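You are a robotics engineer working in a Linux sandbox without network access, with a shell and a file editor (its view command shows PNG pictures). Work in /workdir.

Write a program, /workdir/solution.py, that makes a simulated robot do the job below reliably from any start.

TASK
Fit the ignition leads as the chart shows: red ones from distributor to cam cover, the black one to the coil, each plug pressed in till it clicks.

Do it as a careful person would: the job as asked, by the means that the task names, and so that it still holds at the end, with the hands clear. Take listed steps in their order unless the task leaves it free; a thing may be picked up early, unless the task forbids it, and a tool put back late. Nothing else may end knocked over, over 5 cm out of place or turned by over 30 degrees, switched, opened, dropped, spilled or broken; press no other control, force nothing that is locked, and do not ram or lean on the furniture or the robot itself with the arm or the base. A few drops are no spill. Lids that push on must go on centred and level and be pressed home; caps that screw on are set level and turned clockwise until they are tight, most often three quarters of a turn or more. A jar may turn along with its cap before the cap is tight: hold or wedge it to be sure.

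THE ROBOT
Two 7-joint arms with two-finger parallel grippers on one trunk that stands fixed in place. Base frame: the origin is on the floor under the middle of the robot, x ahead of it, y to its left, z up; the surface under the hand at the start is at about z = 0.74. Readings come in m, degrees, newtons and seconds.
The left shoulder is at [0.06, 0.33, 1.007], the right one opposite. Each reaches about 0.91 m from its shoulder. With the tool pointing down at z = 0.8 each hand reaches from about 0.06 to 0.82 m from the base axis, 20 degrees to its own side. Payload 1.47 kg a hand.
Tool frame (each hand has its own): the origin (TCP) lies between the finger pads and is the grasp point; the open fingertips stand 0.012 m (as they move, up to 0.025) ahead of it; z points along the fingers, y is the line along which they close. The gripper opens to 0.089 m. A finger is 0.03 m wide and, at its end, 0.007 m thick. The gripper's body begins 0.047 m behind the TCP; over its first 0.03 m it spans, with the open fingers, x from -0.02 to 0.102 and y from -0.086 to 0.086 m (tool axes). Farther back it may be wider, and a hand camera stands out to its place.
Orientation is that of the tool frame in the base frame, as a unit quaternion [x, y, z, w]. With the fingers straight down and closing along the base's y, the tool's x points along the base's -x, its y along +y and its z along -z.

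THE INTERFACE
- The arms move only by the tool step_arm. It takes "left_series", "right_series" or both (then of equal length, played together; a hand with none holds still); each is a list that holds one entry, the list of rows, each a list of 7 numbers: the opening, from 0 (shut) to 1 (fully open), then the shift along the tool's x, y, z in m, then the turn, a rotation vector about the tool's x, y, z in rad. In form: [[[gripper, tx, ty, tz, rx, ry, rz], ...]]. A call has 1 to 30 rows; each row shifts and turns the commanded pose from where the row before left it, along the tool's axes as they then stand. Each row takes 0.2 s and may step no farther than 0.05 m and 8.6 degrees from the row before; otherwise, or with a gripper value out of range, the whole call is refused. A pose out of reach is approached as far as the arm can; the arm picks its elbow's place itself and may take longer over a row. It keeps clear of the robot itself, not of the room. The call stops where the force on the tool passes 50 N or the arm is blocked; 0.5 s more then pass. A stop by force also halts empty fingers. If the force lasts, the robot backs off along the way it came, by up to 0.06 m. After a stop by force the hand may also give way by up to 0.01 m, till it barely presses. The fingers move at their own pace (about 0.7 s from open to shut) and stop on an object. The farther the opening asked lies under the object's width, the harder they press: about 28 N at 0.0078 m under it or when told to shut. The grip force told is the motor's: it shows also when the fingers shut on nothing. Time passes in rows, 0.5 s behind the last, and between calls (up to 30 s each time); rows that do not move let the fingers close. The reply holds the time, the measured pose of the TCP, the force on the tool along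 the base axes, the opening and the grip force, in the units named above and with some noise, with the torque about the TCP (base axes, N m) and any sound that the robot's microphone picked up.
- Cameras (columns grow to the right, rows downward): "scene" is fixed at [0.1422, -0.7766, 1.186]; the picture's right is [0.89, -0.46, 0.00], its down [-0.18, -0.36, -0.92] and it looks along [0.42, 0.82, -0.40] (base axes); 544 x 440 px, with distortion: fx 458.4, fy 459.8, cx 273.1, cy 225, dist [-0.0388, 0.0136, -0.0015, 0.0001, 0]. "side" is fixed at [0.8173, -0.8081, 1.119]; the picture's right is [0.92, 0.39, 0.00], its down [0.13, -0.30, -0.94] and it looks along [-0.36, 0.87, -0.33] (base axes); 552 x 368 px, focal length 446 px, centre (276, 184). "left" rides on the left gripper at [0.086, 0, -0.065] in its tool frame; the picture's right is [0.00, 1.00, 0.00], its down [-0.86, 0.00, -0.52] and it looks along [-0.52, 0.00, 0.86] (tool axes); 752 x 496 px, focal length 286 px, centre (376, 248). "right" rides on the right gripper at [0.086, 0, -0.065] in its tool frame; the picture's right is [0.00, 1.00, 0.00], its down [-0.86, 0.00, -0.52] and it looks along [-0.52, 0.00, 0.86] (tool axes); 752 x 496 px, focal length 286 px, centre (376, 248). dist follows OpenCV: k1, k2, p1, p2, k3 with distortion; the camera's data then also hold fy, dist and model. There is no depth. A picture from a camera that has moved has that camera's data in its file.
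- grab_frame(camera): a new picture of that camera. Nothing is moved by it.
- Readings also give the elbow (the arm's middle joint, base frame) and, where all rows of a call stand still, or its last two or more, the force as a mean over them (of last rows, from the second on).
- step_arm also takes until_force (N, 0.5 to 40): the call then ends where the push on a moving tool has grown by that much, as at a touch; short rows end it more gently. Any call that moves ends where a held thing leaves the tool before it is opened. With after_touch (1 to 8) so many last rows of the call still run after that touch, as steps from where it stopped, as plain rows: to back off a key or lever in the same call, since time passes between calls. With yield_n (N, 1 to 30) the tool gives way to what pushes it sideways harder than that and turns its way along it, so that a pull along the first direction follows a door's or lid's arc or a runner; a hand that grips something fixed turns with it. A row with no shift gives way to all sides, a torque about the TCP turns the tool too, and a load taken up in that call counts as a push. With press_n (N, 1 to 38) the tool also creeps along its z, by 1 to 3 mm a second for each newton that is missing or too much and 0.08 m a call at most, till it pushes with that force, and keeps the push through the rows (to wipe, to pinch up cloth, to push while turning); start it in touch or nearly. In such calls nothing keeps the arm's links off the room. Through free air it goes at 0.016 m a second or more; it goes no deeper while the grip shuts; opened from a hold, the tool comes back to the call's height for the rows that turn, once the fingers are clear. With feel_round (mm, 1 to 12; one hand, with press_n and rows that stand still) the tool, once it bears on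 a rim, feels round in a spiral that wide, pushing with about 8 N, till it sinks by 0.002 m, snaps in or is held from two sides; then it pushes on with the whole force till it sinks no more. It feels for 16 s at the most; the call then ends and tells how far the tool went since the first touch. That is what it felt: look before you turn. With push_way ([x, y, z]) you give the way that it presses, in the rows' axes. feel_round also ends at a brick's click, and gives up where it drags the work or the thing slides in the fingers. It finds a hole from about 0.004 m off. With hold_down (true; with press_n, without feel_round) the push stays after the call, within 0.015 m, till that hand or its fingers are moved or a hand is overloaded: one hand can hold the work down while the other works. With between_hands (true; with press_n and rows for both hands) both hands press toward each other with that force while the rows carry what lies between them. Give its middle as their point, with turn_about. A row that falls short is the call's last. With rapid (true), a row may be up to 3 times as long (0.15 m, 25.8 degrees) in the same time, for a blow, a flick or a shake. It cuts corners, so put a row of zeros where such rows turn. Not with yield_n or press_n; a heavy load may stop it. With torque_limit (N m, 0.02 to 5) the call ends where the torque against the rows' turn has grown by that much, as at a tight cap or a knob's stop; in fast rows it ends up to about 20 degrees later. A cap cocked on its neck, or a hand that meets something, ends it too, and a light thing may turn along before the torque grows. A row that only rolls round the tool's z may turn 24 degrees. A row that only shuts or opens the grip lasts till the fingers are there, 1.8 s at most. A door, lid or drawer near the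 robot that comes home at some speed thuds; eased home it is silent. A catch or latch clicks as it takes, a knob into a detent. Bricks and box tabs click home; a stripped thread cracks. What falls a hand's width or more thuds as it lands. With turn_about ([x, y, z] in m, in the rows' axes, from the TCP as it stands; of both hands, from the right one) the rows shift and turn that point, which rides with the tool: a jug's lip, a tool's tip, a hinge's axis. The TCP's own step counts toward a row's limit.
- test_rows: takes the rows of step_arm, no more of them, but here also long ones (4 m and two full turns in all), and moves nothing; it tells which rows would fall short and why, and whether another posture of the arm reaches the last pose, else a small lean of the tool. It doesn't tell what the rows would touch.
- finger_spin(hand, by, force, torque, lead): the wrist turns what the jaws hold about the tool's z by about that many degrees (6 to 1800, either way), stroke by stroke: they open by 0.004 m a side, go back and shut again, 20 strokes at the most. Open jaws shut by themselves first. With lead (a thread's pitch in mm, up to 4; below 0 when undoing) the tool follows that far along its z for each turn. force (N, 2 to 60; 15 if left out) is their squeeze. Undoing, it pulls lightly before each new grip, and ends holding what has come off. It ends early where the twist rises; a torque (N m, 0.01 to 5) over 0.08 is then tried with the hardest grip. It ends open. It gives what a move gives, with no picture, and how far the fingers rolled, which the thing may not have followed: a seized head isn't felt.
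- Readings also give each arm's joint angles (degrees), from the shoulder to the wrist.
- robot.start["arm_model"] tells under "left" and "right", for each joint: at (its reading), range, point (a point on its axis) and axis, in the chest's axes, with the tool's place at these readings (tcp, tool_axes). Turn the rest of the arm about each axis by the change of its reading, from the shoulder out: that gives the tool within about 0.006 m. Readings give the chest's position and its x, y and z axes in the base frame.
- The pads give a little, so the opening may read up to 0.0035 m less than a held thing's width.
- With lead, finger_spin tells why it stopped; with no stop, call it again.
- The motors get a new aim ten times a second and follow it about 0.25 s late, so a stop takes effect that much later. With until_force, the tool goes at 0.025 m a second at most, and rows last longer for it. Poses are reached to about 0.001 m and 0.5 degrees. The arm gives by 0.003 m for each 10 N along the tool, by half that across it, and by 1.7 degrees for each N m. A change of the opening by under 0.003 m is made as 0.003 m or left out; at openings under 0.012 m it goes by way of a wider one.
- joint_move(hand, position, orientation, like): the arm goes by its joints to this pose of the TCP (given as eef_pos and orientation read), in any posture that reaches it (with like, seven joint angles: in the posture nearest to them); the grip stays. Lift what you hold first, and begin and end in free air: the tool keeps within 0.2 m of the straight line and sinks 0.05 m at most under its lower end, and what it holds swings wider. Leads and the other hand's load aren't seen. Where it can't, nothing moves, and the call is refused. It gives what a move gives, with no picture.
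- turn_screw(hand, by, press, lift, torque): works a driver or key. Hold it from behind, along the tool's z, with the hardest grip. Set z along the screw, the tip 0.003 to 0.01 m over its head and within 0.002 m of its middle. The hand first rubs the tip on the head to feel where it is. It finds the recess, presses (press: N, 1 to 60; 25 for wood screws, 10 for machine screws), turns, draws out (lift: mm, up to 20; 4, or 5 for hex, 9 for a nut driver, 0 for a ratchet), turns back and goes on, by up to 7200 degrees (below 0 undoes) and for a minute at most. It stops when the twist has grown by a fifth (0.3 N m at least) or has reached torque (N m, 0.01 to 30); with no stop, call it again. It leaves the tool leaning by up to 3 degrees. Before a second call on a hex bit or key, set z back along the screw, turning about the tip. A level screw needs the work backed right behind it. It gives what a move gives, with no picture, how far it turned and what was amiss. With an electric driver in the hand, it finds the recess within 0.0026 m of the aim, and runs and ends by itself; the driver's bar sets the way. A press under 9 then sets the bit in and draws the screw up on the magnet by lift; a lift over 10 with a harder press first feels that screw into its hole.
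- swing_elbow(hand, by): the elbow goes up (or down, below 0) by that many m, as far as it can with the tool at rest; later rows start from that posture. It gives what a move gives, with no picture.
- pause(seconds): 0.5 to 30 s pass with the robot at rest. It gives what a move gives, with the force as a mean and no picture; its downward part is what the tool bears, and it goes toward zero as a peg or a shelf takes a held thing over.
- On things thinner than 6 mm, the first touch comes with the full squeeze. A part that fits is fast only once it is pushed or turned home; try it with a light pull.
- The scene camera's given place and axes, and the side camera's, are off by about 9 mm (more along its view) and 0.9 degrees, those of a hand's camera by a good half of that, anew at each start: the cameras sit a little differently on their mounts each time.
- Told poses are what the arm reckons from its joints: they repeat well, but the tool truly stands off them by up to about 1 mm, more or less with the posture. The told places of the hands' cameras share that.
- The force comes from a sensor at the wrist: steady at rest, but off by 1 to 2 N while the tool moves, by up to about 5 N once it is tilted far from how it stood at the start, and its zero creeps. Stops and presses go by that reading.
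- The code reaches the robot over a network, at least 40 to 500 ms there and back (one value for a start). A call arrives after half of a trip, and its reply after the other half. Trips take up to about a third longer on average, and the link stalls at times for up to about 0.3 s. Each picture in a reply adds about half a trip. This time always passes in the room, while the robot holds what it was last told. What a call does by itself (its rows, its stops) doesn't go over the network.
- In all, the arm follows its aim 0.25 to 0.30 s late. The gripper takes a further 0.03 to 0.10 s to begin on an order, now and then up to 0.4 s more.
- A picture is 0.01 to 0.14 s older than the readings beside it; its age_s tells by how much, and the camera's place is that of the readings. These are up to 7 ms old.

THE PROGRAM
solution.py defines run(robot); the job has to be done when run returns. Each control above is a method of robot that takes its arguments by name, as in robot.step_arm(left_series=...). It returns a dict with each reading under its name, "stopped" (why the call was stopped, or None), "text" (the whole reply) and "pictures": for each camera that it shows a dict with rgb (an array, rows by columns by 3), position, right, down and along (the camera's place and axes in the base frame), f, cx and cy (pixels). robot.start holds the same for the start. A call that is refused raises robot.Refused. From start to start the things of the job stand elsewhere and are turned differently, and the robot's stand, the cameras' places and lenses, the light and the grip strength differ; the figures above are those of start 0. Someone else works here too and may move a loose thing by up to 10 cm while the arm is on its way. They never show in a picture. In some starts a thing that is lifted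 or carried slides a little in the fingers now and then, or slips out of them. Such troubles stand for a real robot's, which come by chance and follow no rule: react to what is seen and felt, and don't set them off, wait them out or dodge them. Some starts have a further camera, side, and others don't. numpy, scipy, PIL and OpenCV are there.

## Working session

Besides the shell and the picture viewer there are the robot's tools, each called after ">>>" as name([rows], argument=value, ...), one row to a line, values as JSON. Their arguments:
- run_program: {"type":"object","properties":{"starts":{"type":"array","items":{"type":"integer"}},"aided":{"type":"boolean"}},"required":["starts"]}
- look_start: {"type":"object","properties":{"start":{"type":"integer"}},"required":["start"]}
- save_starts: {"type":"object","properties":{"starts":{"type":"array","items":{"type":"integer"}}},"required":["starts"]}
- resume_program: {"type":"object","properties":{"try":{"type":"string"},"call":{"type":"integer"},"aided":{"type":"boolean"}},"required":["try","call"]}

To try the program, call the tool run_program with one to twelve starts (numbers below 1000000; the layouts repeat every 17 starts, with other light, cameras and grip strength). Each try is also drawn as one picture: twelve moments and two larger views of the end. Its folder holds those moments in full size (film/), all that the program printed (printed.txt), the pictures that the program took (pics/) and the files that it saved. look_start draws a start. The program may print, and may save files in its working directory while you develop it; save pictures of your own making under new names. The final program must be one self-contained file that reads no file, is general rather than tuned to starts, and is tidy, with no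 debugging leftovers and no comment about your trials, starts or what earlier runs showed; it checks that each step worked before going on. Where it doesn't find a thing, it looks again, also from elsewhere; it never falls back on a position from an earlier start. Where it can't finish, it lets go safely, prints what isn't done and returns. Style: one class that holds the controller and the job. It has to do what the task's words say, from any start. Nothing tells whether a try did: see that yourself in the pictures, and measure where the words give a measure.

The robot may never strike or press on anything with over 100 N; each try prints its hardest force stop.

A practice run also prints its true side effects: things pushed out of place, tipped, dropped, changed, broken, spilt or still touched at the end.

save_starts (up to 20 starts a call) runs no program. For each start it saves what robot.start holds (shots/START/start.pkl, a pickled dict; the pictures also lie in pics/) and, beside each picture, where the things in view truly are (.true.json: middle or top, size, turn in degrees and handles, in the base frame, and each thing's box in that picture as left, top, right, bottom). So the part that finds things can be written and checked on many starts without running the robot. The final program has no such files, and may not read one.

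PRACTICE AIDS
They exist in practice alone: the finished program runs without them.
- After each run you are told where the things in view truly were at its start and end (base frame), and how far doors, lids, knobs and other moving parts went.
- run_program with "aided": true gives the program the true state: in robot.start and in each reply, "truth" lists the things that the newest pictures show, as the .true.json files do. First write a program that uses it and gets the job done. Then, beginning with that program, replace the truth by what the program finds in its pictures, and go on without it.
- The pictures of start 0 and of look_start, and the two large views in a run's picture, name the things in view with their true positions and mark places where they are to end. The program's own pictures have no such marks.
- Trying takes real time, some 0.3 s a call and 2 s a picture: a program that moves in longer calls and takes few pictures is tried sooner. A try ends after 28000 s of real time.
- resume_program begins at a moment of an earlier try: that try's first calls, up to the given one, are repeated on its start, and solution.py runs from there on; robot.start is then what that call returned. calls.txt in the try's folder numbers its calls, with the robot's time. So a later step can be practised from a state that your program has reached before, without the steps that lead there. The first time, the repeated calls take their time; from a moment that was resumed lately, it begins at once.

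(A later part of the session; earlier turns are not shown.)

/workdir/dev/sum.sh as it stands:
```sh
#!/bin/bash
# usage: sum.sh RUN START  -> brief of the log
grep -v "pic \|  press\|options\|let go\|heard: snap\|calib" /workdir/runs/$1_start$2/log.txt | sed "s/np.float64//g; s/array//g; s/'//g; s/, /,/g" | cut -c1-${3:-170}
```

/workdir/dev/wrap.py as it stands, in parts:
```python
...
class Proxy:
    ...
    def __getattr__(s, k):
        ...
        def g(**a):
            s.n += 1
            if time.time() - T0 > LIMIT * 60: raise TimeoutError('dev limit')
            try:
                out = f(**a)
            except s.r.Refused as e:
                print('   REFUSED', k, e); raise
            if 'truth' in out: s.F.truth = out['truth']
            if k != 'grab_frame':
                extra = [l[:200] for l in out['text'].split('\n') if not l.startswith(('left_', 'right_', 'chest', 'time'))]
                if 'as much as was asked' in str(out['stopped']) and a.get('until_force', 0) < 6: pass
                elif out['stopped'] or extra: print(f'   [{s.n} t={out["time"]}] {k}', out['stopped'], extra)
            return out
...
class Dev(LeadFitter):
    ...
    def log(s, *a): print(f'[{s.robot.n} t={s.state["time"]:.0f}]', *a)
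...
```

```bash
cd /workdir; cat runs/016_start39/log.txt; echo; dev/sum.sh 016 43 260 | tail -50
```

```text
[2 t=4] pic 1 left 
[4 t=9] pic 2 right 
[6 t=12] pic 3 left 
[8 t=16] pic 4 right 
[10 t=20] pic 5 left 
[12 t=22] pic 6 right 
[14 t=27] pic 7 right 
[16 t=32] pic 8 left 
[18 t=34] pic 9 right 
Traceback (most recent call last):
  File "solution.py", line 1421, in run
    F.survey(); F.save('survey')
    ~~~~~~~~^^
  File "solution.py", line 618, in survey
    raise GiveUp("the sockets were not found")
<run_path>.GiveUp: the sockets were not found


   [252 t=356.7] step_arm None ["left joints allow a turn about the tools z of: [310.0,-40.0]"]
   [253 t=357.8] step_arm None ["left joints allow a turn about the tools z of: [310.0,-50.0]"]
   [255 t=362.7] step_arm None ["left joints allow a turn about the tools z of: [170.0,-170.0]"]
[258 t=363] scan [(b,0.64,-0.42,96),(r,0.67,0.48,90),(r,0.56,-0.52,72),(r,0.62,-0.15,-102),(b,0.71,-0.78,-72)]
[258 t=363] DRAG lay_out take_both_ends right red [ 0.62 -0.15] -> [ 0.62 -0.14]
   [259 t=365.1] step_arm None ["right joints allow a turn about the tools z of: [180.0,-170.0]"]
[261 t=369] approach right red [ 0.6161 -0.1507] moved 1 misfit 0.008
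   [262 t=370.0] step_arm None ["right joints allow a turn about the tools z of: [70.0,-320.0]"]
   [263 t=371.1] step_arm None ["right joints allow a turn about the tools z of: [40.0,-320.0]"]
   [265 t=374.3] step_arm None ["right joints allow a turn about the tools z of: [40.0,-320.0]"]
   [266 t=375.4] step_arm None ["right joints allow a turn about the tools z of: [40.0,-320.0]"]
[266 t=375] take right True [ 0.6184 -0.1316  0.7678] dz 2.2 open 0.027 lift 0.0 lean 40 cost 0.0 -> 0.0164
   [267 t=376.7] step_arm None ["right joints allow a turn about the tools z of: [70.0,-320.0]"]
   [268 t=378.2] step_arm None ["right joints allow a turn about the tools z of: [70.0,-320.0]"]
   [269 t=379.3] step_arm None ["right joints allow a turn about the tools z of: [70.0,-320.0]"]
   [270 t=380.4] step_arm None ["right joints allow a turn about the tools z of: [50.0,-320.0]"]
   [272 t=385.2] step_arm None ["right joints allow a turn about the tools z of: [180.0,-170.0]"]
[274 t=385] scan [(b,0.64,-0.42,96),(r,0.67,0.49,90),(r,0.56,-0.52,72),(r,0.62,-0.14,-90)]
   [275 t=387.3] step_arm None ["left joints allow a turn about the tools z of: [170.0,-170.0]"]
[277 t=391] approach left red [0.6688 0.485 ] moved 3 misfit 0.010
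   [278 t=392.3] step_arm None ["left joints allow a turn about the tools z of: [330.0,-20.0]"]
   [280 t=394.6] step_arm None ["left joints allow a turn about the tools z of: [270.0,-80.0]"]
   [282 t=396.3] step_arm None ["left joints allow a turn about the tools z of: [310.0,-50.0]"]
[282 t=396] tilt left [0.669  0.4823 0.7472] 0.3 0.019 flat [0.6692 0.4821 0.748 ]
   [283 t=397.4] step_arm None ["left joints allow a turn about the tools z of: [310.0,-50.0]"]
   [284 t=398.5] step_arm None ["left joints allow a turn about the tools z of: [310.0,-100.0]"]
   [285 t=399.4] step_arm None ["left joints allow a turn about the tools z of: [310.0,-100.0]"]
   [286 t=400.2] step_arm None ["left joints allow a turn about the tools z of: [310.0,-100.0]"]
   [287 t=401.1] step_arm None ["left joints allow a turn about the tools z of: [310.0,-100.0]"]
   [289 t=404.5] step_arm None ["left joints allow a turn about the tools z of: [310.0,-100.0]"]
   [290 t=405.8] step_arm None ["left joints allow a turn about the tools z of: [310.0,-100.0]"]
[290 t=406] take left True [0.6695 0.4525 0.766 ] dz 1.3 open 0.03 lift 0.0 lean 57 cost 0.0 -> 0.0164
   [292 t=407.1] step_arm None ["left joints allow a turn about the tools z of: [310.0,-100.0]"]
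   [293 t=409.3] step_arm None ["left joints allow a turn about the tools z of: [290.0,-120.0]"]
[294 t=409] approach right red [ 0.6161 -0.1207] None
[294 t=409] FAILED TRY {right: T1,left: S1} [left]
   [296 t=410.8] step_arm None ["left joints allow a turn about the tools z of: [290.0,-120.0]"]
   [297 t=413.2] step_arm None ["left joints allow a turn about the tools z of: [310.0,-100.0]"]
   [298 t=414.2] step_arm None ["left joints allow a turn about the tools z of: [310.0,-100.0]"]
   [299 t=415.3] step_arm None ["left joints allow a turn about the tools z of: [310.0,-100.0]"]
   [300 t=416.4] step_arm None ["left joints allow a turn about the tools z of: [310.0,-50.0]"]
   [302 t=421.3] step_arm None ["left joints allow a turn about the tools z of: [170.0,-170.0]"]
Traceback (most recent call last):
  File "solution.py",line 1422,in run
    F.work()
    ~~~~~~^^
  File "solution.py",line 1323,in work
    raise GiveUp(f"the {colour} lead would not go in")
<run_path>.GiveUp: the red lead would not go in
```

```bash
cd /workdir; dev/sum.sh 016 40 260 | sed -n '1,400p' | grep -v "travel" | tail -130
```

```text
[333 t=497] DRAG drag_best lay_out right red [ 0.6  -0.02] -> [ 0.53 -1.03]
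   [334 t=500.8] step_arm None ["right joints allow a turn about the tools z of: [180.0,-160.0]"]
[336 t=503] approach right red [ 0.6013 -0.0207] moved 34 misfit 0.107
   [337 t=506.0] step_arm None ["right joints allow a turn about the tools z of: [160.0,-240.0]"]
   [338 t=507.9] step_arm None ["right joints allow a turn about the tools z of: [170.0,-240.0]"]
   [339 t=509.5] step_arm None ["right joints allow a turn about the tools z of: [170.0,-240.0]"]
   [340 t=510.4] step_arm None ["right joints allow a turn about the tools z of: [170.0,-240.0]"]
   [341 t=511.3] step_arm None ["right joints allow a turn about the tools z of: [160.0,-240.0]"]
   [343 t=514.1] step_arm None ["right joints allow a turn about the tools z of: [170.0,-240.0]"]
   [344 t=515.2] step_arm None ["right joints allow a turn about the tools z of: [160.0,-240.0]"]
[344 t=515] take right False [0.5668 0.0061 0.7712] dz 0.0 open 0.024 lift 0.0072 lean 0 cost 3.56 -> 0.0248
[344 t=515] DRAG failed
   [345 t=517.3] step_arm None ["right joints allow a turn about the tools z of: [140.0,-230.0]"]
   [347 t=521.6] step_arm None ["right joints allow a turn about the tools z of: [180.0,-160.0]"]
   [348 t=522.9] step_arm None ["right joints allow a turn about the tools z of: [180.0,-160.0]"]
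   [355 t=531.5] step_arm None ["right joints allow a turn about the tools z of: [210.0,-130.0]"]
   [357 t=535.0] step_arm None ["right joints allow a turn about the tools z of: [130.0,-210.0]"]
[358 t=535] scan [(r,0.64,-0.45,78),(r,0.53,-0.5,78),(b,0.71,-0.42,90),(r,0.51,-1.06,-90),(b,0.71,-0.78,-90),(r,0.42,-1.11,-96),(r,0.57,-0.01,48)]
[358 t=535] DRAG drag_best lay_out right red [ 0.57 -0.01] -> [0.62 0.06]
   [359 t=537.6] step_arm None ["right joints allow a turn about the tools z of: [130.0,-210.0]"]
   [360 t=538.8] step_arm None ["right joints allow a turn about the tools z of: [140.0,-210.0]"]
   [362 t=543.3] step_arm None ["right joints allow a turn about the tools z of: [240.0,-180.0]"]
   [364 t=544.8] step_arm None ["right joints allow a turn about the tools z of: [240.0,-180.0]"]
   [365 t=546.4] step_arm None ["right joints allow a turn about the tools z of: [220.0,-140.0]"]
   [367 t=549.8] step_arm None ["right joints allow a turn about the tools z of: [190.0,-200.0]"]
[368 t=550] approach right red [ 0.5663 -0.0083] moved 5 misfit 0.092
   [369 t=551.5] step_arm None ["right joints allow a turn about the tools z of: [200.0,-200.0]"]
   [370 t=552.6] step_arm None ["right joints allow a turn about the tools z of: [200.0,-200.0]"]
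   [371 t=553.5] step_arm None ["right joints allow a turn about the tools z of: [200.0,-200.0]"]
   [372 t=554.4] step_arm None ["right joints allow a turn about the tools z of: [200.0,-200.0]"]
   [373 t=555.3] step_arm None ["right joints allow a turn about the tools z of: [200.0,-200.0]"]
   [375 t=557.7] step_arm None ["right joints allow a turn about the tools z of: [200.0,-200.0]"]
   [376 t=558.8] step_arm None ["right joints allow a turn about the tools z of: [200.0,-200.0]"]
[376 t=559] take right False [0.5768 0.0057 0.7646] dz 0.0 open 0.0125 lift 0.0 lean 0 cost 4.87 -> 0.0124
[376 t=559] DRAG failed
   [378 t=562.1] step_arm None ["right joints allow a turn about the tools z of: [180.0,-160.0]"]
   [385 t=570.1] step_arm None ["right joints allow a turn about the tools z of: [210.0,-130.0]"]
   [387 t=574.4] step_arm None ["right joints allow a turn about the tools z of: [130.0,-210.0]"]
[388 t=574] scan [(r,0.64,-0.45,78),(r,0.53,-0.49,78),(b,0.71,-0.42,90),(r,0.51,-1.06,-90),(b,0.71,-0.78,-90),(r,0.42,-1.11,-90),(r,0.57,-0.03,42),(r,0.57,0.01,-6)]
[388 t=574] DRAG drag_best stir right red [0.57 0.01] -> [ 0.53 -1.03]
   [389 t=578.0] step_arm None ["right joints allow a turn about the tools z of: [130.0,-210.0]"]
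   [390 t=579.6] step_arm None ["right joints allow a turn about the tools z of: [150.0,-200.0]"]
   [392 t=584.1] step_arm None ["right joints allow a turn about the tools z of: [160.0,-240.0]"]
[393 t=584] approach right red [0.5726 0.0066] moved 19 misfit 0.094
   [394 t=586.9] step_arm None ["right joints allow a turn about the tools z of: [200.0,-200.0]"]
   [395 t=588.2] step_arm None ["right joints allow a turn about the tools z of: [200.0,-200.0]"]
   [396 t=589.1] step_arm None ["right joints allow a turn about the tools z of: [200.0,-200.0]"]
   [397 t=590.1] step_arm None ["right joints allow a turn about the tools z of: [200.0,-200.0]"]
   [398 t=591.0] step_arm None ["right joints allow a turn about the tools z of: [200.0,-200.0]"]
   [400 t=594.2] step_arm None ["right joints allow a turn about the tools z of: [210.0,-200.0]"]
   [401 t=596.1] step_arm None ["right joints allow a turn about the tools z of: [200.0,-200.0]"]
[401 t=596] take right True [ 0.5701 -0.0107  0.7667] dz 2.0 open 0.024 lift 0.0 lean 10 cost 4.75 -> 0.0152
   [402 t=602.9] step_arm None ["right joints allow a turn about the tools z of: [160.0,-270.0]"]
   [403 t=604.5] step_arm stopped in row 5 (right hand): the held thing left the tool; the commanded pose is now the measured one ["right joints allow a turn about the tools z of: [160.0,-250.0]",stopped in row 5 (right hand): the held thing left the tool; the
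   [404 t=606.1] step_arm None ["right joints allow a turn about the tools z of: [160.0,-250.0]"]
   [405 t=607.6] step_arm None ["right joints allow a turn about the tools z of: [160.0,-250.0]"]
   [406 t=608.7] step_arm None ["right joints allow a turn about the tools z of: [160.0,-250.0]"]
   [408 t=611.8] step_arm None ["right joints allow a turn about the tools z of: [180.0,-160.0]"]
[410 t=612] scan [(b,0.71,-0.42,90),(r,0.64,-0.45,78),(r,0.53,-0.5,78),(b,0.71,-0.79,-90)]
[410 t=612] DRAG drag_best lay_out right red [ 0.64 -0.45] -> [0.62 0.06]
   [411 t=614.3] step_arm None ["right joints allow a turn about the tools z of: [180.0,-160.0]"]
[413 t=618] approach right red [ 0.6423 -0.4533] moved 2 misfit 0.006
   [414 t=618.8] step_arm None ["right joints allow a turn about the tools z of: [310.0,-50.0]"]
   [415 t=619.9] step_arm None ["right joints allow a turn about the tools z of: [310.0,-50.0]"]
   [416 t=620.8] step_arm None ["right joints allow a turn about the tools z of: [310.0,-50.0]"]
   [417 t=621.7] step_arm None ["right joints allow a turn about the tools z of: [310.0,-50.0]"]
   [418 t=622.6] step_arm None ["right joints allow a turn about the tools z of: [310.0,-50.0]"]
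   [420 t=625.8] step_arm None ["right joints allow a turn about the tools z of: [310.0,-90.0]"]
   [421 t=626.9] step_arm None ["right joints allow a turn about the tools z of: [310.0,-90.0]"]
[421 t=627] take right True [ 0.6374 -0.4723  0.7678] dz 2.1 open 0.027 lift 0.0 lean 40 cost 0.0 -> 0.0164
   [422 t=632.3] step_arm None ["right joints allow a turn about the tools z of: [280.0,-130.0]"]
   [423 t=633.8] step_arm None ["right joints allow a turn about the tools z of: [290.0,-130.0]"]
   [424 t=634.9] step_arm None ["right joints allow a turn about the tools z of: [290.0,-130.0]"]
   [425 t=636.0] step_arm None ["right joints allow a turn about the tools z of: [280.0,-130.0]"]
   [427 t=640.1] step_arm None ["right joints allow a turn about the tools z of: [180.0,-160.0]"]
[429 t=640] scan [(b,0.71,-0.42,90),(r,0.53,-0.5,78),(r,0.58,-0.56,-96),(r,0.62,0.07,90),(b,0.71,-0.79,-90)]
[429 t=640] DRAG lay_out take_both_ends left red [0.62 0.07] -> [0.62 0.33]
   [430 t=643.1] step_arm None ["left joints allow a turn about the tools z of: [180.0,-170.0]"]
   [432 t=647.4] step_arm None ["left joints allow a turn about the tools z of: [310.0,-90.0]"]
[433 t=647] approach left red [0.6216 0.065 ] moved 2 misfit 0.008
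   [434 t=649.4] step_arm None ["left joints allow a turn about the tools z of: [310.0,-90.0]"]
   [435 t=650.5] step_arm None ["left joints allow a turn about the tools z of: [310.0,-80.0]"]
   [436 t=651.4] step_arm None ["left joints allow a turn about the tools z of: [310.0,-90.0]"]
   [437 t=652.3] step_arm None ["left joints allow a turn about the tools z of: [310.0,-80.0]"]
   [438 t=653.2] step_arm None ["left joints allow a turn about the tools z of: [310.0,-90.0]"]
   [440 t=656.5] step_arm None ["left joints allow a turn about the tools z of: [310.0,-80.0]"]
   [441 t=657.8] step_arm None ["left joints allow a turn about the tools z of: [310.0,-80.0]"]
[441 t=658] take left True [0.6168 0.0444 0.7672] dz 3.8 open 0.035 lift 0.0 lean 40 cost 1.9 -> 0.0168
   [442 t=661.1] step_arm None ["left joints allow a turn about the tools z of: [300.0,-120.0]"]
   [443 t=662.6] step_arm None ["left joints allow a turn about the tools z of: [310.0,-120.0]"]
   [444 t=663.7] step_arm None ["left joints allow a turn about the tools z of: [310.0,-120.0]"]
   [445 t=664.8] step_arm None ["left joints allow a turn about the tools z of: [300.0,-120.0]"]
   [447 t=669.2] step_arm None ["left joints allow a turn about the tools z of: [180.0,-170.0]"]
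[449 t=669] scan [(b,0.71,-0.42,90),(r,0.63,0.34,72),(r,0.61,-0.29,-84),(r,0.53,-0.5,78),(b,0.71,-0.79,-90)]
   [450 t=671.5] step_arm None ["left joints allow a turn about the tools z of: [180.0,-170.0]"]
   [452 t=676.4] step_arm None ["left joints allow a turn about the tools z of: [310.0,-40.0]"]
[453 t=676] approach left red [0.6256 0.3364] moved 2 misfit 0.008
   [454 t=678.3] step_arm None ["left joints allow a turn about the tools z of: [280.0,-120.0]"]
   [456 t=680.0] step_arm None ["left joints allow a turn about the tools z of: [310.0,-40.0]"]
[456 t=680] tilt left [0.6236 0.3362 0.7472] -0.2 0.01 flat [0.6235 0.3363 0.748 ]
   [457 t=681.2] step_arm None ["left joints allow a turn about the tools z of: [310.0,-40.0]"]
   [458 t=682.4] step_arm None ["left joints allow a turn about the tools z of: [320.0,-40.0]"]
   [460 t=685.7] step_arm None ["left joints allow a turn about the tools z of: [320.0,-100.0]"]
   [461 t=686.8] step_arm None ["left joints allow a turn about the tools z of: [320.0,-100.0]"]
[461 t=687] take left True [0.6164 0.3071 0.7659] dz 1.1 open 0.03 lift 0.0 lean 57 cost 0.0 -> 0.0164
   [463 t=688.0] step_arm None ["left joints allow a turn about the tools z of: [320.0,-40.0]"]
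   [464 t=690.5] step_arm None ["left joints allow a turn about the tools z of: [300.0,-110.0]"]
   [466 t=692.2] step_arm None ["right joints allow a turn about the tools z of: [180.0,-160.0]"]
[468 t=696] approach right red [ 0.603  -0.2629] moved 2 misfit 0.009
   [469 t=697.9] step_arm None ["right joints allow a turn about the tools z of: [70.0,-290.0]"]
   [471 t=699.9] step_arm None ["right joints allow a turn about the tools z of: [90.0,-330.0]"]
   [473 t=701.4] step_arm None ["right joints allow a turn about the tools z of: [40.0,-320.0]"]
[473 t=701] tilt right [ 0.6013 -0.2625  0.7485] 4.0 0.03 flat [ 0.6014 -0.263   0.748 ]
   [474 t=702.8] step_arm None ["right joints allow a turn about the tools z of: [40.0,-320.0]"]
   [475 t=703.9] step_arm None ["right joints allow a turn about the tools z of: [40.0,-320.0]"]
   [476 t=704.8] step_arm None ["right joints allow a turn about the tools z of: [40.0,-320.0]"]
   [477 t=705.8] step_arm None ["right joints allow a turn about the tools z of: [40.0,-320.0]"]
   [478 t=706.6] step_arm None ["right joints allow a turn about the tools z of: [40.0,-320.0]"]
   [480 t=709.5] step_arm None ["right joints allow a turn about the tools z of: [40.0,-320.0]"]
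   [481 t=710.7] step_arm None ["right joints allow a turn about the tools z of: [40.0,-320.0]"]
[481 t=711] take right False [ 0.6019 -0.2338  0.7667] dz 0.0 open 0.03 lift 0.0 lean 53 cost 0.0 -> 0.0296
[481 t=711] FAILED TRY {right: T2,left: S2} [left]
   [483 t=711.9] step_arm None ["left joints allow a turn about the tools z of: [300.0,-110.0]"]
   [484 t=714.3] step_arm None ["left joints allow a turn about the tools z of: [320.0,-40.0]"]
   [485 t=715.2] step_arm None ["left joints allow a turn about the tools z of: [320.0,-100.0]"]
   [486 t=716.3] step_arm None ["left joints allow a turn about the tools z of: [320.0,-100.0]"]
   [487 t=717.6] step_arm None ["left joints allow a turn about the tools z of: [310.0,-40.0]"]
   [488 t=718.9] step_arm None ["left joints allow a turn about the tools z of: [310.0,-40.0]"]
   [490 t=723.5] step_arm None ["left joints allow a turn about the tools z of: [180.0,-170.0]"]
   [493 t=728.8] step_arm None ["right joints allow a turn about the tools z of: [180.0,-160.0]"]
```

```bash
cd /workdir; cat > dev/sum.sh <<'E'
#!/bin/bash
# usage: sum.sh RUN START  -> brief of the log
sed 's/"[a-z]* joints allow a turn about the tool.s z of: \[[^]]*\]"\(, \)\?//g' /workdir/runs/$1_start$2/log.txt | grep -v "None \[\]$" | grep -v "pic \|  press\|options\|let go\|heard: snap\|calib" | sed "s/np.float64//g; s/array//g; s/'//g; s/, /,/g" | cut -c1-${3:-170}
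E
sed -i "s/not l.startswith(('left_', 'right_', 'chest', 'time'))/not l.startswith(('left_', 'right_', 'chest', 'time', 'left joints', 'right joints'))/" dev/wrap.py
dev/sum.sh 016 40 230
```

```text
[24 t=46] CHECKPOINT survey calls 24
[26 t=46] scan [(r,0.75,-0.35,-96),(r,0.81,0.27,84),(b,0.69,-0.27,-102),(r,0.56,0.22,96),(r,0.55,0.33,90),(r,0.55,-0.3,-96),(r,0.59,0.45,84),(b,0.75,0.09,78),(r,0.48,-0.4,-102),(r,0.59,-0.18,-78)]
[26 t=46] DRAG drag_best lay_out right red [ 0.48 -0.4 ] -> [ 0.4  -1.16]
[29 t=54] approach right red [ 0.4849 -0.3967] moved 2 misfit 0.006
[34 t=60] take right True [ 0.4884 -0.3757  0.7678] dz 2.0 open 0.027 lift 0.0 lean 40 cost 0.8 -> 0.0164
[43 t=78] scan [(r,0.75,-0.36,-96),(r,0.81,0.27,84),(b,0.69,-0.27,-102),(b,0.75,0.09,78),(r,0.55,-0.23,72),(r,0.46,-0.5,90),(r,0.46,-0.5,72),(r,0.61,-0.78,-24),(r,0.66,-0.83,-36)]
[43 t=78] DRAG drag_best lay_out right red [ 0.61 -0.78] -> [ 0.51 -1.06]
[46 t=83] approach right red [ 0.6075 -0.7833] moved 4 misfit 0.133
[54 t=93] take right True [ 0.5878 -0.7661  0.7736] dz 2.0 open 0.035 lift 0.0 lean 44 cost 2.11 -> 0.0164
[58 t=99] DRAG failed
[68 t=112] scan [(r,0.6,-0.86,-66),(r,0.54,-0.25,78),(r,0.5,-0.52,114),(b,0.69,-0.27,-102),(r,0.75,-0.35,-96),(r,0.81,0.27,84),(r,0.66,-0.88,-54),(b,0.75,0.09,78),(r,0.39,-1.13,-102)]
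[68 t=112] DRAG drag_best lay_out right red [ 0.6  -0.86] -> [ 0.48 -1.08]
[71 t=119] approach right red [ 0.6049 -0.8599] moved 2 misfit 0.006
[79 t=130] take right False [ 0.5884 -0.8324  0.7654] dz 0.0 open 0.035 lift 0.0 lean 55 cost 0.89 -> 0.0348
[79 t=130] DRAG failed
[89 t=141] scan [(r,0.6,-0.86,-66),(r,0.5,-0.52,114),(r,0.54,-0.25,78),(b,0.69,-0.27,-102),(r,0.75,-0.36,-96),(r,0.81,0.27,84),(r,0.66,-0.88,-48),(b,0.75,0.09,78),(r,0.4,-1.13,-96)]
[89 t=141] DRAG drag_best stir right black [ 0.69 -0.27] -> [ 0.71 -0.78]
[92 t=148] approach right black [ 0.6889 -0.2727] moved 1 misfit 0.015
[98 t=156] take right True [ 0.6929 -0.2515  0.7678] dz 2.0 open 0.027 lift 0.0 lean 40 cost 0.0 -> 0.0164
[106 t=169] scan [(b,0.7,-0.42,90),(r,0.75,-0.36,-96),(r,0.81,0.27,84),(r,0.54,-0.25,78),(r,0.5,-0.52,126),(b,0.71,-0.79,-90),(r,0.61,-0.86,-66)]
[106 t=169] DRAG drag_best lay_out right red [ 0.75 -0.36] -> [ 0.48 -1.08]
[109 t=175] approach right red [ 0.7523 -0.3569] moved 1 misfit 0.007
[117 t=185] take right True [ 0.7523 -0.3363  0.7672] dz 3.6 open 0.035 lift 0.0 lean 40 cost 0.44 -> 0.0164
[126 t=202] scan [(b,0.7,-0.42,96),(r,0.6,-0.48,72),(r,0.54,-0.25,78),(r,0.5,-0.52,120),(b,0.71,-0.79,-90),(r,0.61,-0.86,-66)]
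[126 t=202] DRAG drag_best lay_out right red [ 0.54 -0.25] -> [0.62 0.06]
[130 t=209] approach right red [ 0.5363 -0.2513] moved 2 misfit 0.006
[138 t=219] take right True [ 0.5327 -0.2696  0.7678] dz 1.8 open 0.027 lift 0.0 lean 40 cost 0.0 -> 0.0164
[146 t=231] scan [(b,0.7,-0.42,90),(r,0.61,-0.46,96),(r,0.6,-0.34,66),(r,0.57,-0.56,-102),(r,0.62,0.07,90),(r,0.49,-0.31,36),(b,0.71,-0.79,-90),(r,0.64,-0.82,-84)]
[146 t=231] DRAG lay_out take_both_ends left red [0.62 0.07] -> [0.62 0.33]
[149 t=237] approach left red [0.6236 0.065 ] moved 2 misfit 0.009
[154 t=244] take left True [0.6216 0.0462 0.7674] dz 2.5 open 0.027 lift 0.0 lean 20 cost 0.33 -> 0.0164
[162 t=256] scan [(b,0.7,-0.42,90),(r,0.62,0.34,90),(r,0.68,-0.3,72),(r,0.7,-0.53,-84),(r,0.62,-0.29,-90),(r,0.63,-0.08,78),(r,0.51,-0.71,-102),(b,0.71,-0.79,-90),(r,0.52,-0.92,-108)]
[165 t=264] approach left red [0.6176 0.335 ] moved 2 misfit 0.010
[173 t=274] take left True [0.6197 0.3151 0.7678] dz 2.1 open 0.027 lift 0.0 lean 40 cost 0.0 -> 0.0164
[173 t=274] DRAG part lay_out right red [ 0.51 -0.71] -> [ 0.4  -1.16]
[176 t=278] approach right red [ 0.5069 -0.7067] moved 7 misfit 0.006
[182 t=286] take right True [ 0.5133 -0.6804  0.7678] dz 1.9 open 0.027 lift 0.0 lean 40 cost 0.8 -> 0.0164
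[194 t=322] scan [(b,0.7,-0.42,96),(r,0.62,0.34,90),(r,0.69,-0.3,72),(r,0.7,-0.52,-90),(r,0.61,-0.29,-84),(r,0.53,-0.5,78),(b,0.71,-0.79,-90),(r,0.52,-0.91,-102)]
[197 t=329] approach left red [0.6196 0.337 ] moved 1 misfit 0.009
[202 t=336] take left True [0.6194 0.3154 0.7678] dz 2.0 open 0.027 lift 0.0 lean 40 cost 0.0 -> 0.0164
[202 t=336] DRAG part lay_out right red [ 0.52 -0.91] -> [ 0.51 -1.06]
[205 t=342] approach right red [ 0.5249 -0.9147] moved 9 misfit 0.006
[213 t=353] take right True [ 0.5278 -0.8755  0.7691] dz 2.0 open 0.035 lift 0.0 lean 56 cost 1.73 -> 0.0172
[225 t=379] scan [(b,0.7,-0.42,90),(r,0.64,-0.45,78),(r,0.62,0.34,90),(r,0.7,-0.53,-84),(r,0.61,-0.29,-90),(r,0.53,-0.5,78),(b,0.71,-0.79,-90)]
[229 t=386] approach left red [0.6176 0.335 ] moved 1 misfit 0.007
[232 t=390] tilt left [0.618  0.3359 0.747 ] -0.2 0.009 flat [0.6179 0.3358 0.748 ]
[240 t=399] take left True [0.6181 0.306  0.7659] dz 1.3 open 0.03 lift 0.0 lean 57 cost 0.0 -> 0.0164
[247 t=408] approach right red [ 0.609  -0.2689] moved 2 misfit 0.008
[252 t=414] tilt right [ 0.6079 -0.2677  0.7488] 0.4 0.012 flat [ 0.6078 -0.2679  0.748 ]
[257 t=421] take right True [ 0.6084 -0.2379  0.766 ] dz 2.6 open 0.03 lift 0.0 lean 57 cost 0.0 -> 0.0164
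[260 t=422] CHECKPOINT bothS1 calls 260
[267 t=432] seat T1 [0.0524 0.2781 0.    ]
[272 t=438] probe -1 0
[283 t=448] probe -3.2 0
[303 t=466] seat S1 [-0.2016  0.3913  0.    ]
[308 t=472] probe -1 0
[331 t=497] CHECKPOINT S1 calls 331
[333 t=497] scan [(b,0.71,-0.42,90),(r,0.64,-0.45,78),(r,0.53,-0.5,78),(r,0.6,-0.04,42),(b,0.71,-0.79,-90),(r,0.6,-0.02,-42)]
[333 t=497] DRAG drag_best lay_out right red [ 0.6  -0.02] -> [ 0.53 -1.03]
[336 t=503] approach right red [ 0.6013 -0.0207] moved 34 misfit 0.107
[344 t=515] take right False [0.5668 0.0061 0.7712] dz 0.0 open 0.024 lift 0.0072 lean 0 cost 3.56 -> 0.0248
[344 t=515] DRAG failed
[358 t=535] scan [(r,0.64,-0.45,78),(r,0.53,-0.5,78),(b,0.71,-0.42,90),(r,0.51,-1.06,-90),(b,0.71,-0.78,-90),(r,0.42,-1.11,-96),(r,0.57,-0.01,48)]
[358 t=535] DRAG drag_best lay_out right red [ 0.57 -0.01] -> [0.62 0.06]
[368 t=550] approach right red [ 0.5663 -0.0083] moved 5 misfit 0.092
[376 t=559] take right False [0.5768 0.0057 0.7646] dz 0.0 open 0.0125 lift 0.0 lean 0 cost 4.87 -> 0.0124
[376 t=559] DRAG failed
[388 t=574] scan [(r,0.64,-0.45,78),(r,0.53,-0.49,78),(b,0.71,-0.42,90),(r,0.51,-1.06,-90),(b,0.71,-0.78,-90),(r,0.42,-1.11,-90),(r,0.57,-0.03,42),(r,0.57,0.01,-6)]
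[388 t=574] DRAG drag_best stir right red [0.57 0.01] -> [ 0.53 -1.03]
[393 t=584] approach right red [0.5726 0.0066] moved 19 misfit 0.094
[401 t=596] take right True [ 0.5701 -0.0107  0.7667] dz 2.0 open 0.024 lift 0.0 lean 10 cost 4.75 -> 0.0152
   [403 t=604.5] step_arm stopped in row 5 (right hand): the held thing left the tool; the commanded pose is now the measured one [stopped in row 5 (right hand): the held thing left the tool; the commanded pose is now the measured
[410 t=612] scan [(b,0.71,-0.42,90),(r,0.64,-0.45,78),(r,0.53,-0.5,78),(b,0.71,-0.79,-90)]
[410 t=612] DRAG drag_best lay_out right red [ 0.64 -0.45] -> [0.62 0.06]
[413 t=618] approach right red [ 0.6423 -0.4533] moved 2 misfit 0.006
[421 t=627] take right True [ 0.6374 -0.4723  0.7678] dz 2.1 open 0.027 lift 0.0 lean 40 cost 0.0 -> 0.0164
[429 t=640] scan [(b,0.71,-0.42,90),(r,0.53,-0.5,78),(r,0.58,-0.56,-96),(r,0.62,0.07,90),(b,0.71,-0.79,-90)]
[429 t=640] DRAG lay_out take_both_ends left red [0.62 0.07] -> [0.62 0.33]
[433 t=647] approach left red [0.6216 0.065 ] moved 2 misfit 0.008
[441 t=658] take left True [0.6168 0.0444 0.7672] dz 3.8 open 0.035 lift 0.0 lean 40 cost 1.9 -> 0.0168
[449 t=669] scan [(b,0.71,-0.42,90),(r,0.63,0.34,72),(r,0.61,-0.29,-84),(r,0.53,-0.5,78),(b,0.71,-0.79,-90)]
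[453 t=676] approach left red [0.6256 0.3364] moved 2 misfit 0.008
[456 t=680] tilt left [0.6236 0.3362 0.7472] -0.2 0.01 flat [0.6235 0.3363 0.748 ]
[461 t=687] take left True [0.6164 0.3071 0.7659] dz 1.1 open 0.03 lift 0.0 lean 57 cost 0.0 -> 0.0164
[468 t=696] approach right red [ 0.603  -0.2629] moved 2 misfit 0.009
[473 t=701] tilt right [ 0.6013 -0.2625  0.7485] 4.0 0.03 flat [ 0.6014 -0.263   0.748 ]
[481 t=711] take right False [ 0.6019 -0.2338  0.7667] dz 0.0 open 0.03 lift 0.0 lean 53 cost 0.0 -> 0.0296
[481 t=711] FAILED TRY {right: T2,left: S2} [left]
[495 t=729] scan [(b,0.71,-0.42,90),(r,0.62,0.34,78),(r,0.6,-0.29,-96),(r,0.53,-0.5,78),(b,0.71,-0.79,-90)]
[499 t=736] approach left red [0.6243 0.3387] moved 1 misfit 0.007
[502 t=739] tilt left [0.6234 0.3377 0.7473] -0.0 0.009 flat [0.6233 0.3378 0.748 ]
[508 t=747] take left True [0.6179 0.3083 0.7659] dz 1.3 open 0.03 lift 0.0 lean 57 cost 0.0 -> 0.0164
[515 t=756] approach right red [ 0.603  -0.2589] moved 2 misfit 0.016
[520 t=762] tilt right [ 0.6012 -0.2592  0.749 ] 5.5 0.041 flat [ 0.6011 -0.2599  0.748 ]
[525 t=768] take right False [ 0.6019 -0.2309  0.767 ] dz 0.0 open 0.03 lift 0.0 lean 52 cost 0.0 -> 0.0296
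[525 t=768] FAILED TRY {right: T2,left: S2} [left]
[539 t=786] scan [(b,0.71,-0.42,90),(r,0.62,0.34,78),(r,0.6,-0.29,-96),(r,0.53,-0.5,78),(b,0.71,-0.79,-90)]
[543 t=793] approach left red [0.6243 0.3387] moved 2 misfit 0.007
[546 t=797] tilt left [0.6225 0.3392 0.7471] -0.4 0.009 flat [0.6224 0.3391 0.748 ]
[551 t=803] take left True [0.6187 0.3094 0.7659] dz 1.0 open 0.03 lift 0.0 lean 57 cost 0.0 -> 0.0164
[558 t=812] approach right red [ 0.603  -0.2609] moved 1 misfit 0.009
[563 t=818] tilt right [ 0.6016 -0.26    0.7488] 4.8 0.033 flat [ 0.6015 -0.2608  0.748 ]
[569 t=825] take right False [ 0.6026 -0.2315  0.7669] dz 0.0 open 0.03 lift 0.0 lean 52 cost 0.0 -> 0.0296
[569 t=825] FAILED TRY {right: T2,left: S2} [left]
[583 t=843] scan [(b,0.71,-0.42,90),(r,0.62,0.34,90),(r,0.6,-0.29,-96),(r,0.53,-0.5,78),(b,0.71,-0.79,-90)]
[587 t=850] approach left red [0.6216 0.339 ] moved 1 misfit 0.008
[592 t=855] tilt left [0.6228 0.3397 0.7476] 0.1 0.008 flat [0.6228 0.3394 0.748 ]
[600 t=865] take left True [0.62   0.31   0.7659] dz 1.3 open 0.03 lift 0.0 lean 57 cost 0.0 -> 0.0164
[607 t=874] approach right red [ 0.603  -0.2589] moved 2 misfit 0.009
[612 t=879] tilt right [ 0.6017 -0.2598  0.7491] 5.2 0.033 flat [ 0.6016 -0.2604  0.748 ]
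[617 t=886] take right False [ 0.6026 -0.2315  0.7669] dz 0.0 open 0.03 lift 0.0 lean 52 cost 0.0 -> 0.03
[617 t=886] FAILED TRY {right: T2,left: S2} [left]
[630 t=903] scan [(b,0.71,-0.42,90),(r,0.62,0.34,90),(r,0.6,-0.29,-96),(r,0.53,-0.5,78),(b,0.71,-0.79,-90)]
[634 t=910] approach left red [0.6196 0.341 ] moved 2 misfit 0.007
[639 t=915] tilt left [0.6214 0.3404 0.7476] 0.1 0.009 flat [0.6213 0.3402 0.748 ]
[647 t=924] take left True [0.6193 0.3106 0.766 ] dz 0.8 open 0.03 lift 0.0 lean 57 cost 0.0 -> 0.0164
[654 t=934] approach right red [ 0.603  -0.2589] moved 1 misfit 0.009
[659 t=940] tilt right [ 0.6018 -0.2582  0.7489] 5.5 0.035 flat [ 0.6016 -0.2588  0.748 ]
[665 t=947] take right False [ 0.6026 -0.2299  0.767 ] dz 0.0 open 0.03 lift 0.0 lean 52 cost 0.0 -> 0.0304
[665 t=947] FAILED TRY {right: T2,left: S2} [left]
[679 t=965] scan [(b,0.71,-0.42,90),(r,0.62,0.34,84),(r,0.6,-0.28,-90),(r,0.53,-0.5,78),(b,0.71,-0.79,-90)]
[683 t=971] approach left red [0.623  0.3429] moved 3 misfit 0.007
[686 t=975] tilt left [0.6208 0.3424 0.7465] -1.0 0.011 flat [0.6206 0.3421 0.748 ]
[694 t=984] take left True [0.6193 0.3121 0.7659] dz 0.9 open 0.03 lift 0.0 lean 57 cost 0.0 -> 0.0164
[701 t=993] approach right red [ 0.603  -0.2549] moved 2 misfit 0.017
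[706 t=999] tilt right [ 0.6018 -0.2556  0.7488] 4.8 0.046 flat [ 0.6018 -0.2564  0.748 ]
[711 t=1005] take right False [ 0.6029 -0.2271  0.7669] dz 0.0 open 0.03 lift 0.0 lean 52 cost 0.0 -> 0.0304
[711 t=1005] FAILED TRY {right: T2,left: S2} [left]
Traceback (most recent call last):
  File "solution.py",line 1422,in run
    F.work()
    ~~~~~~^^
  File "solution.py",line 1323,in work
    raise GiveUp(f"the {colour} lead would not go in")
<run_path>.GiveUp: the red lead would not go in
```

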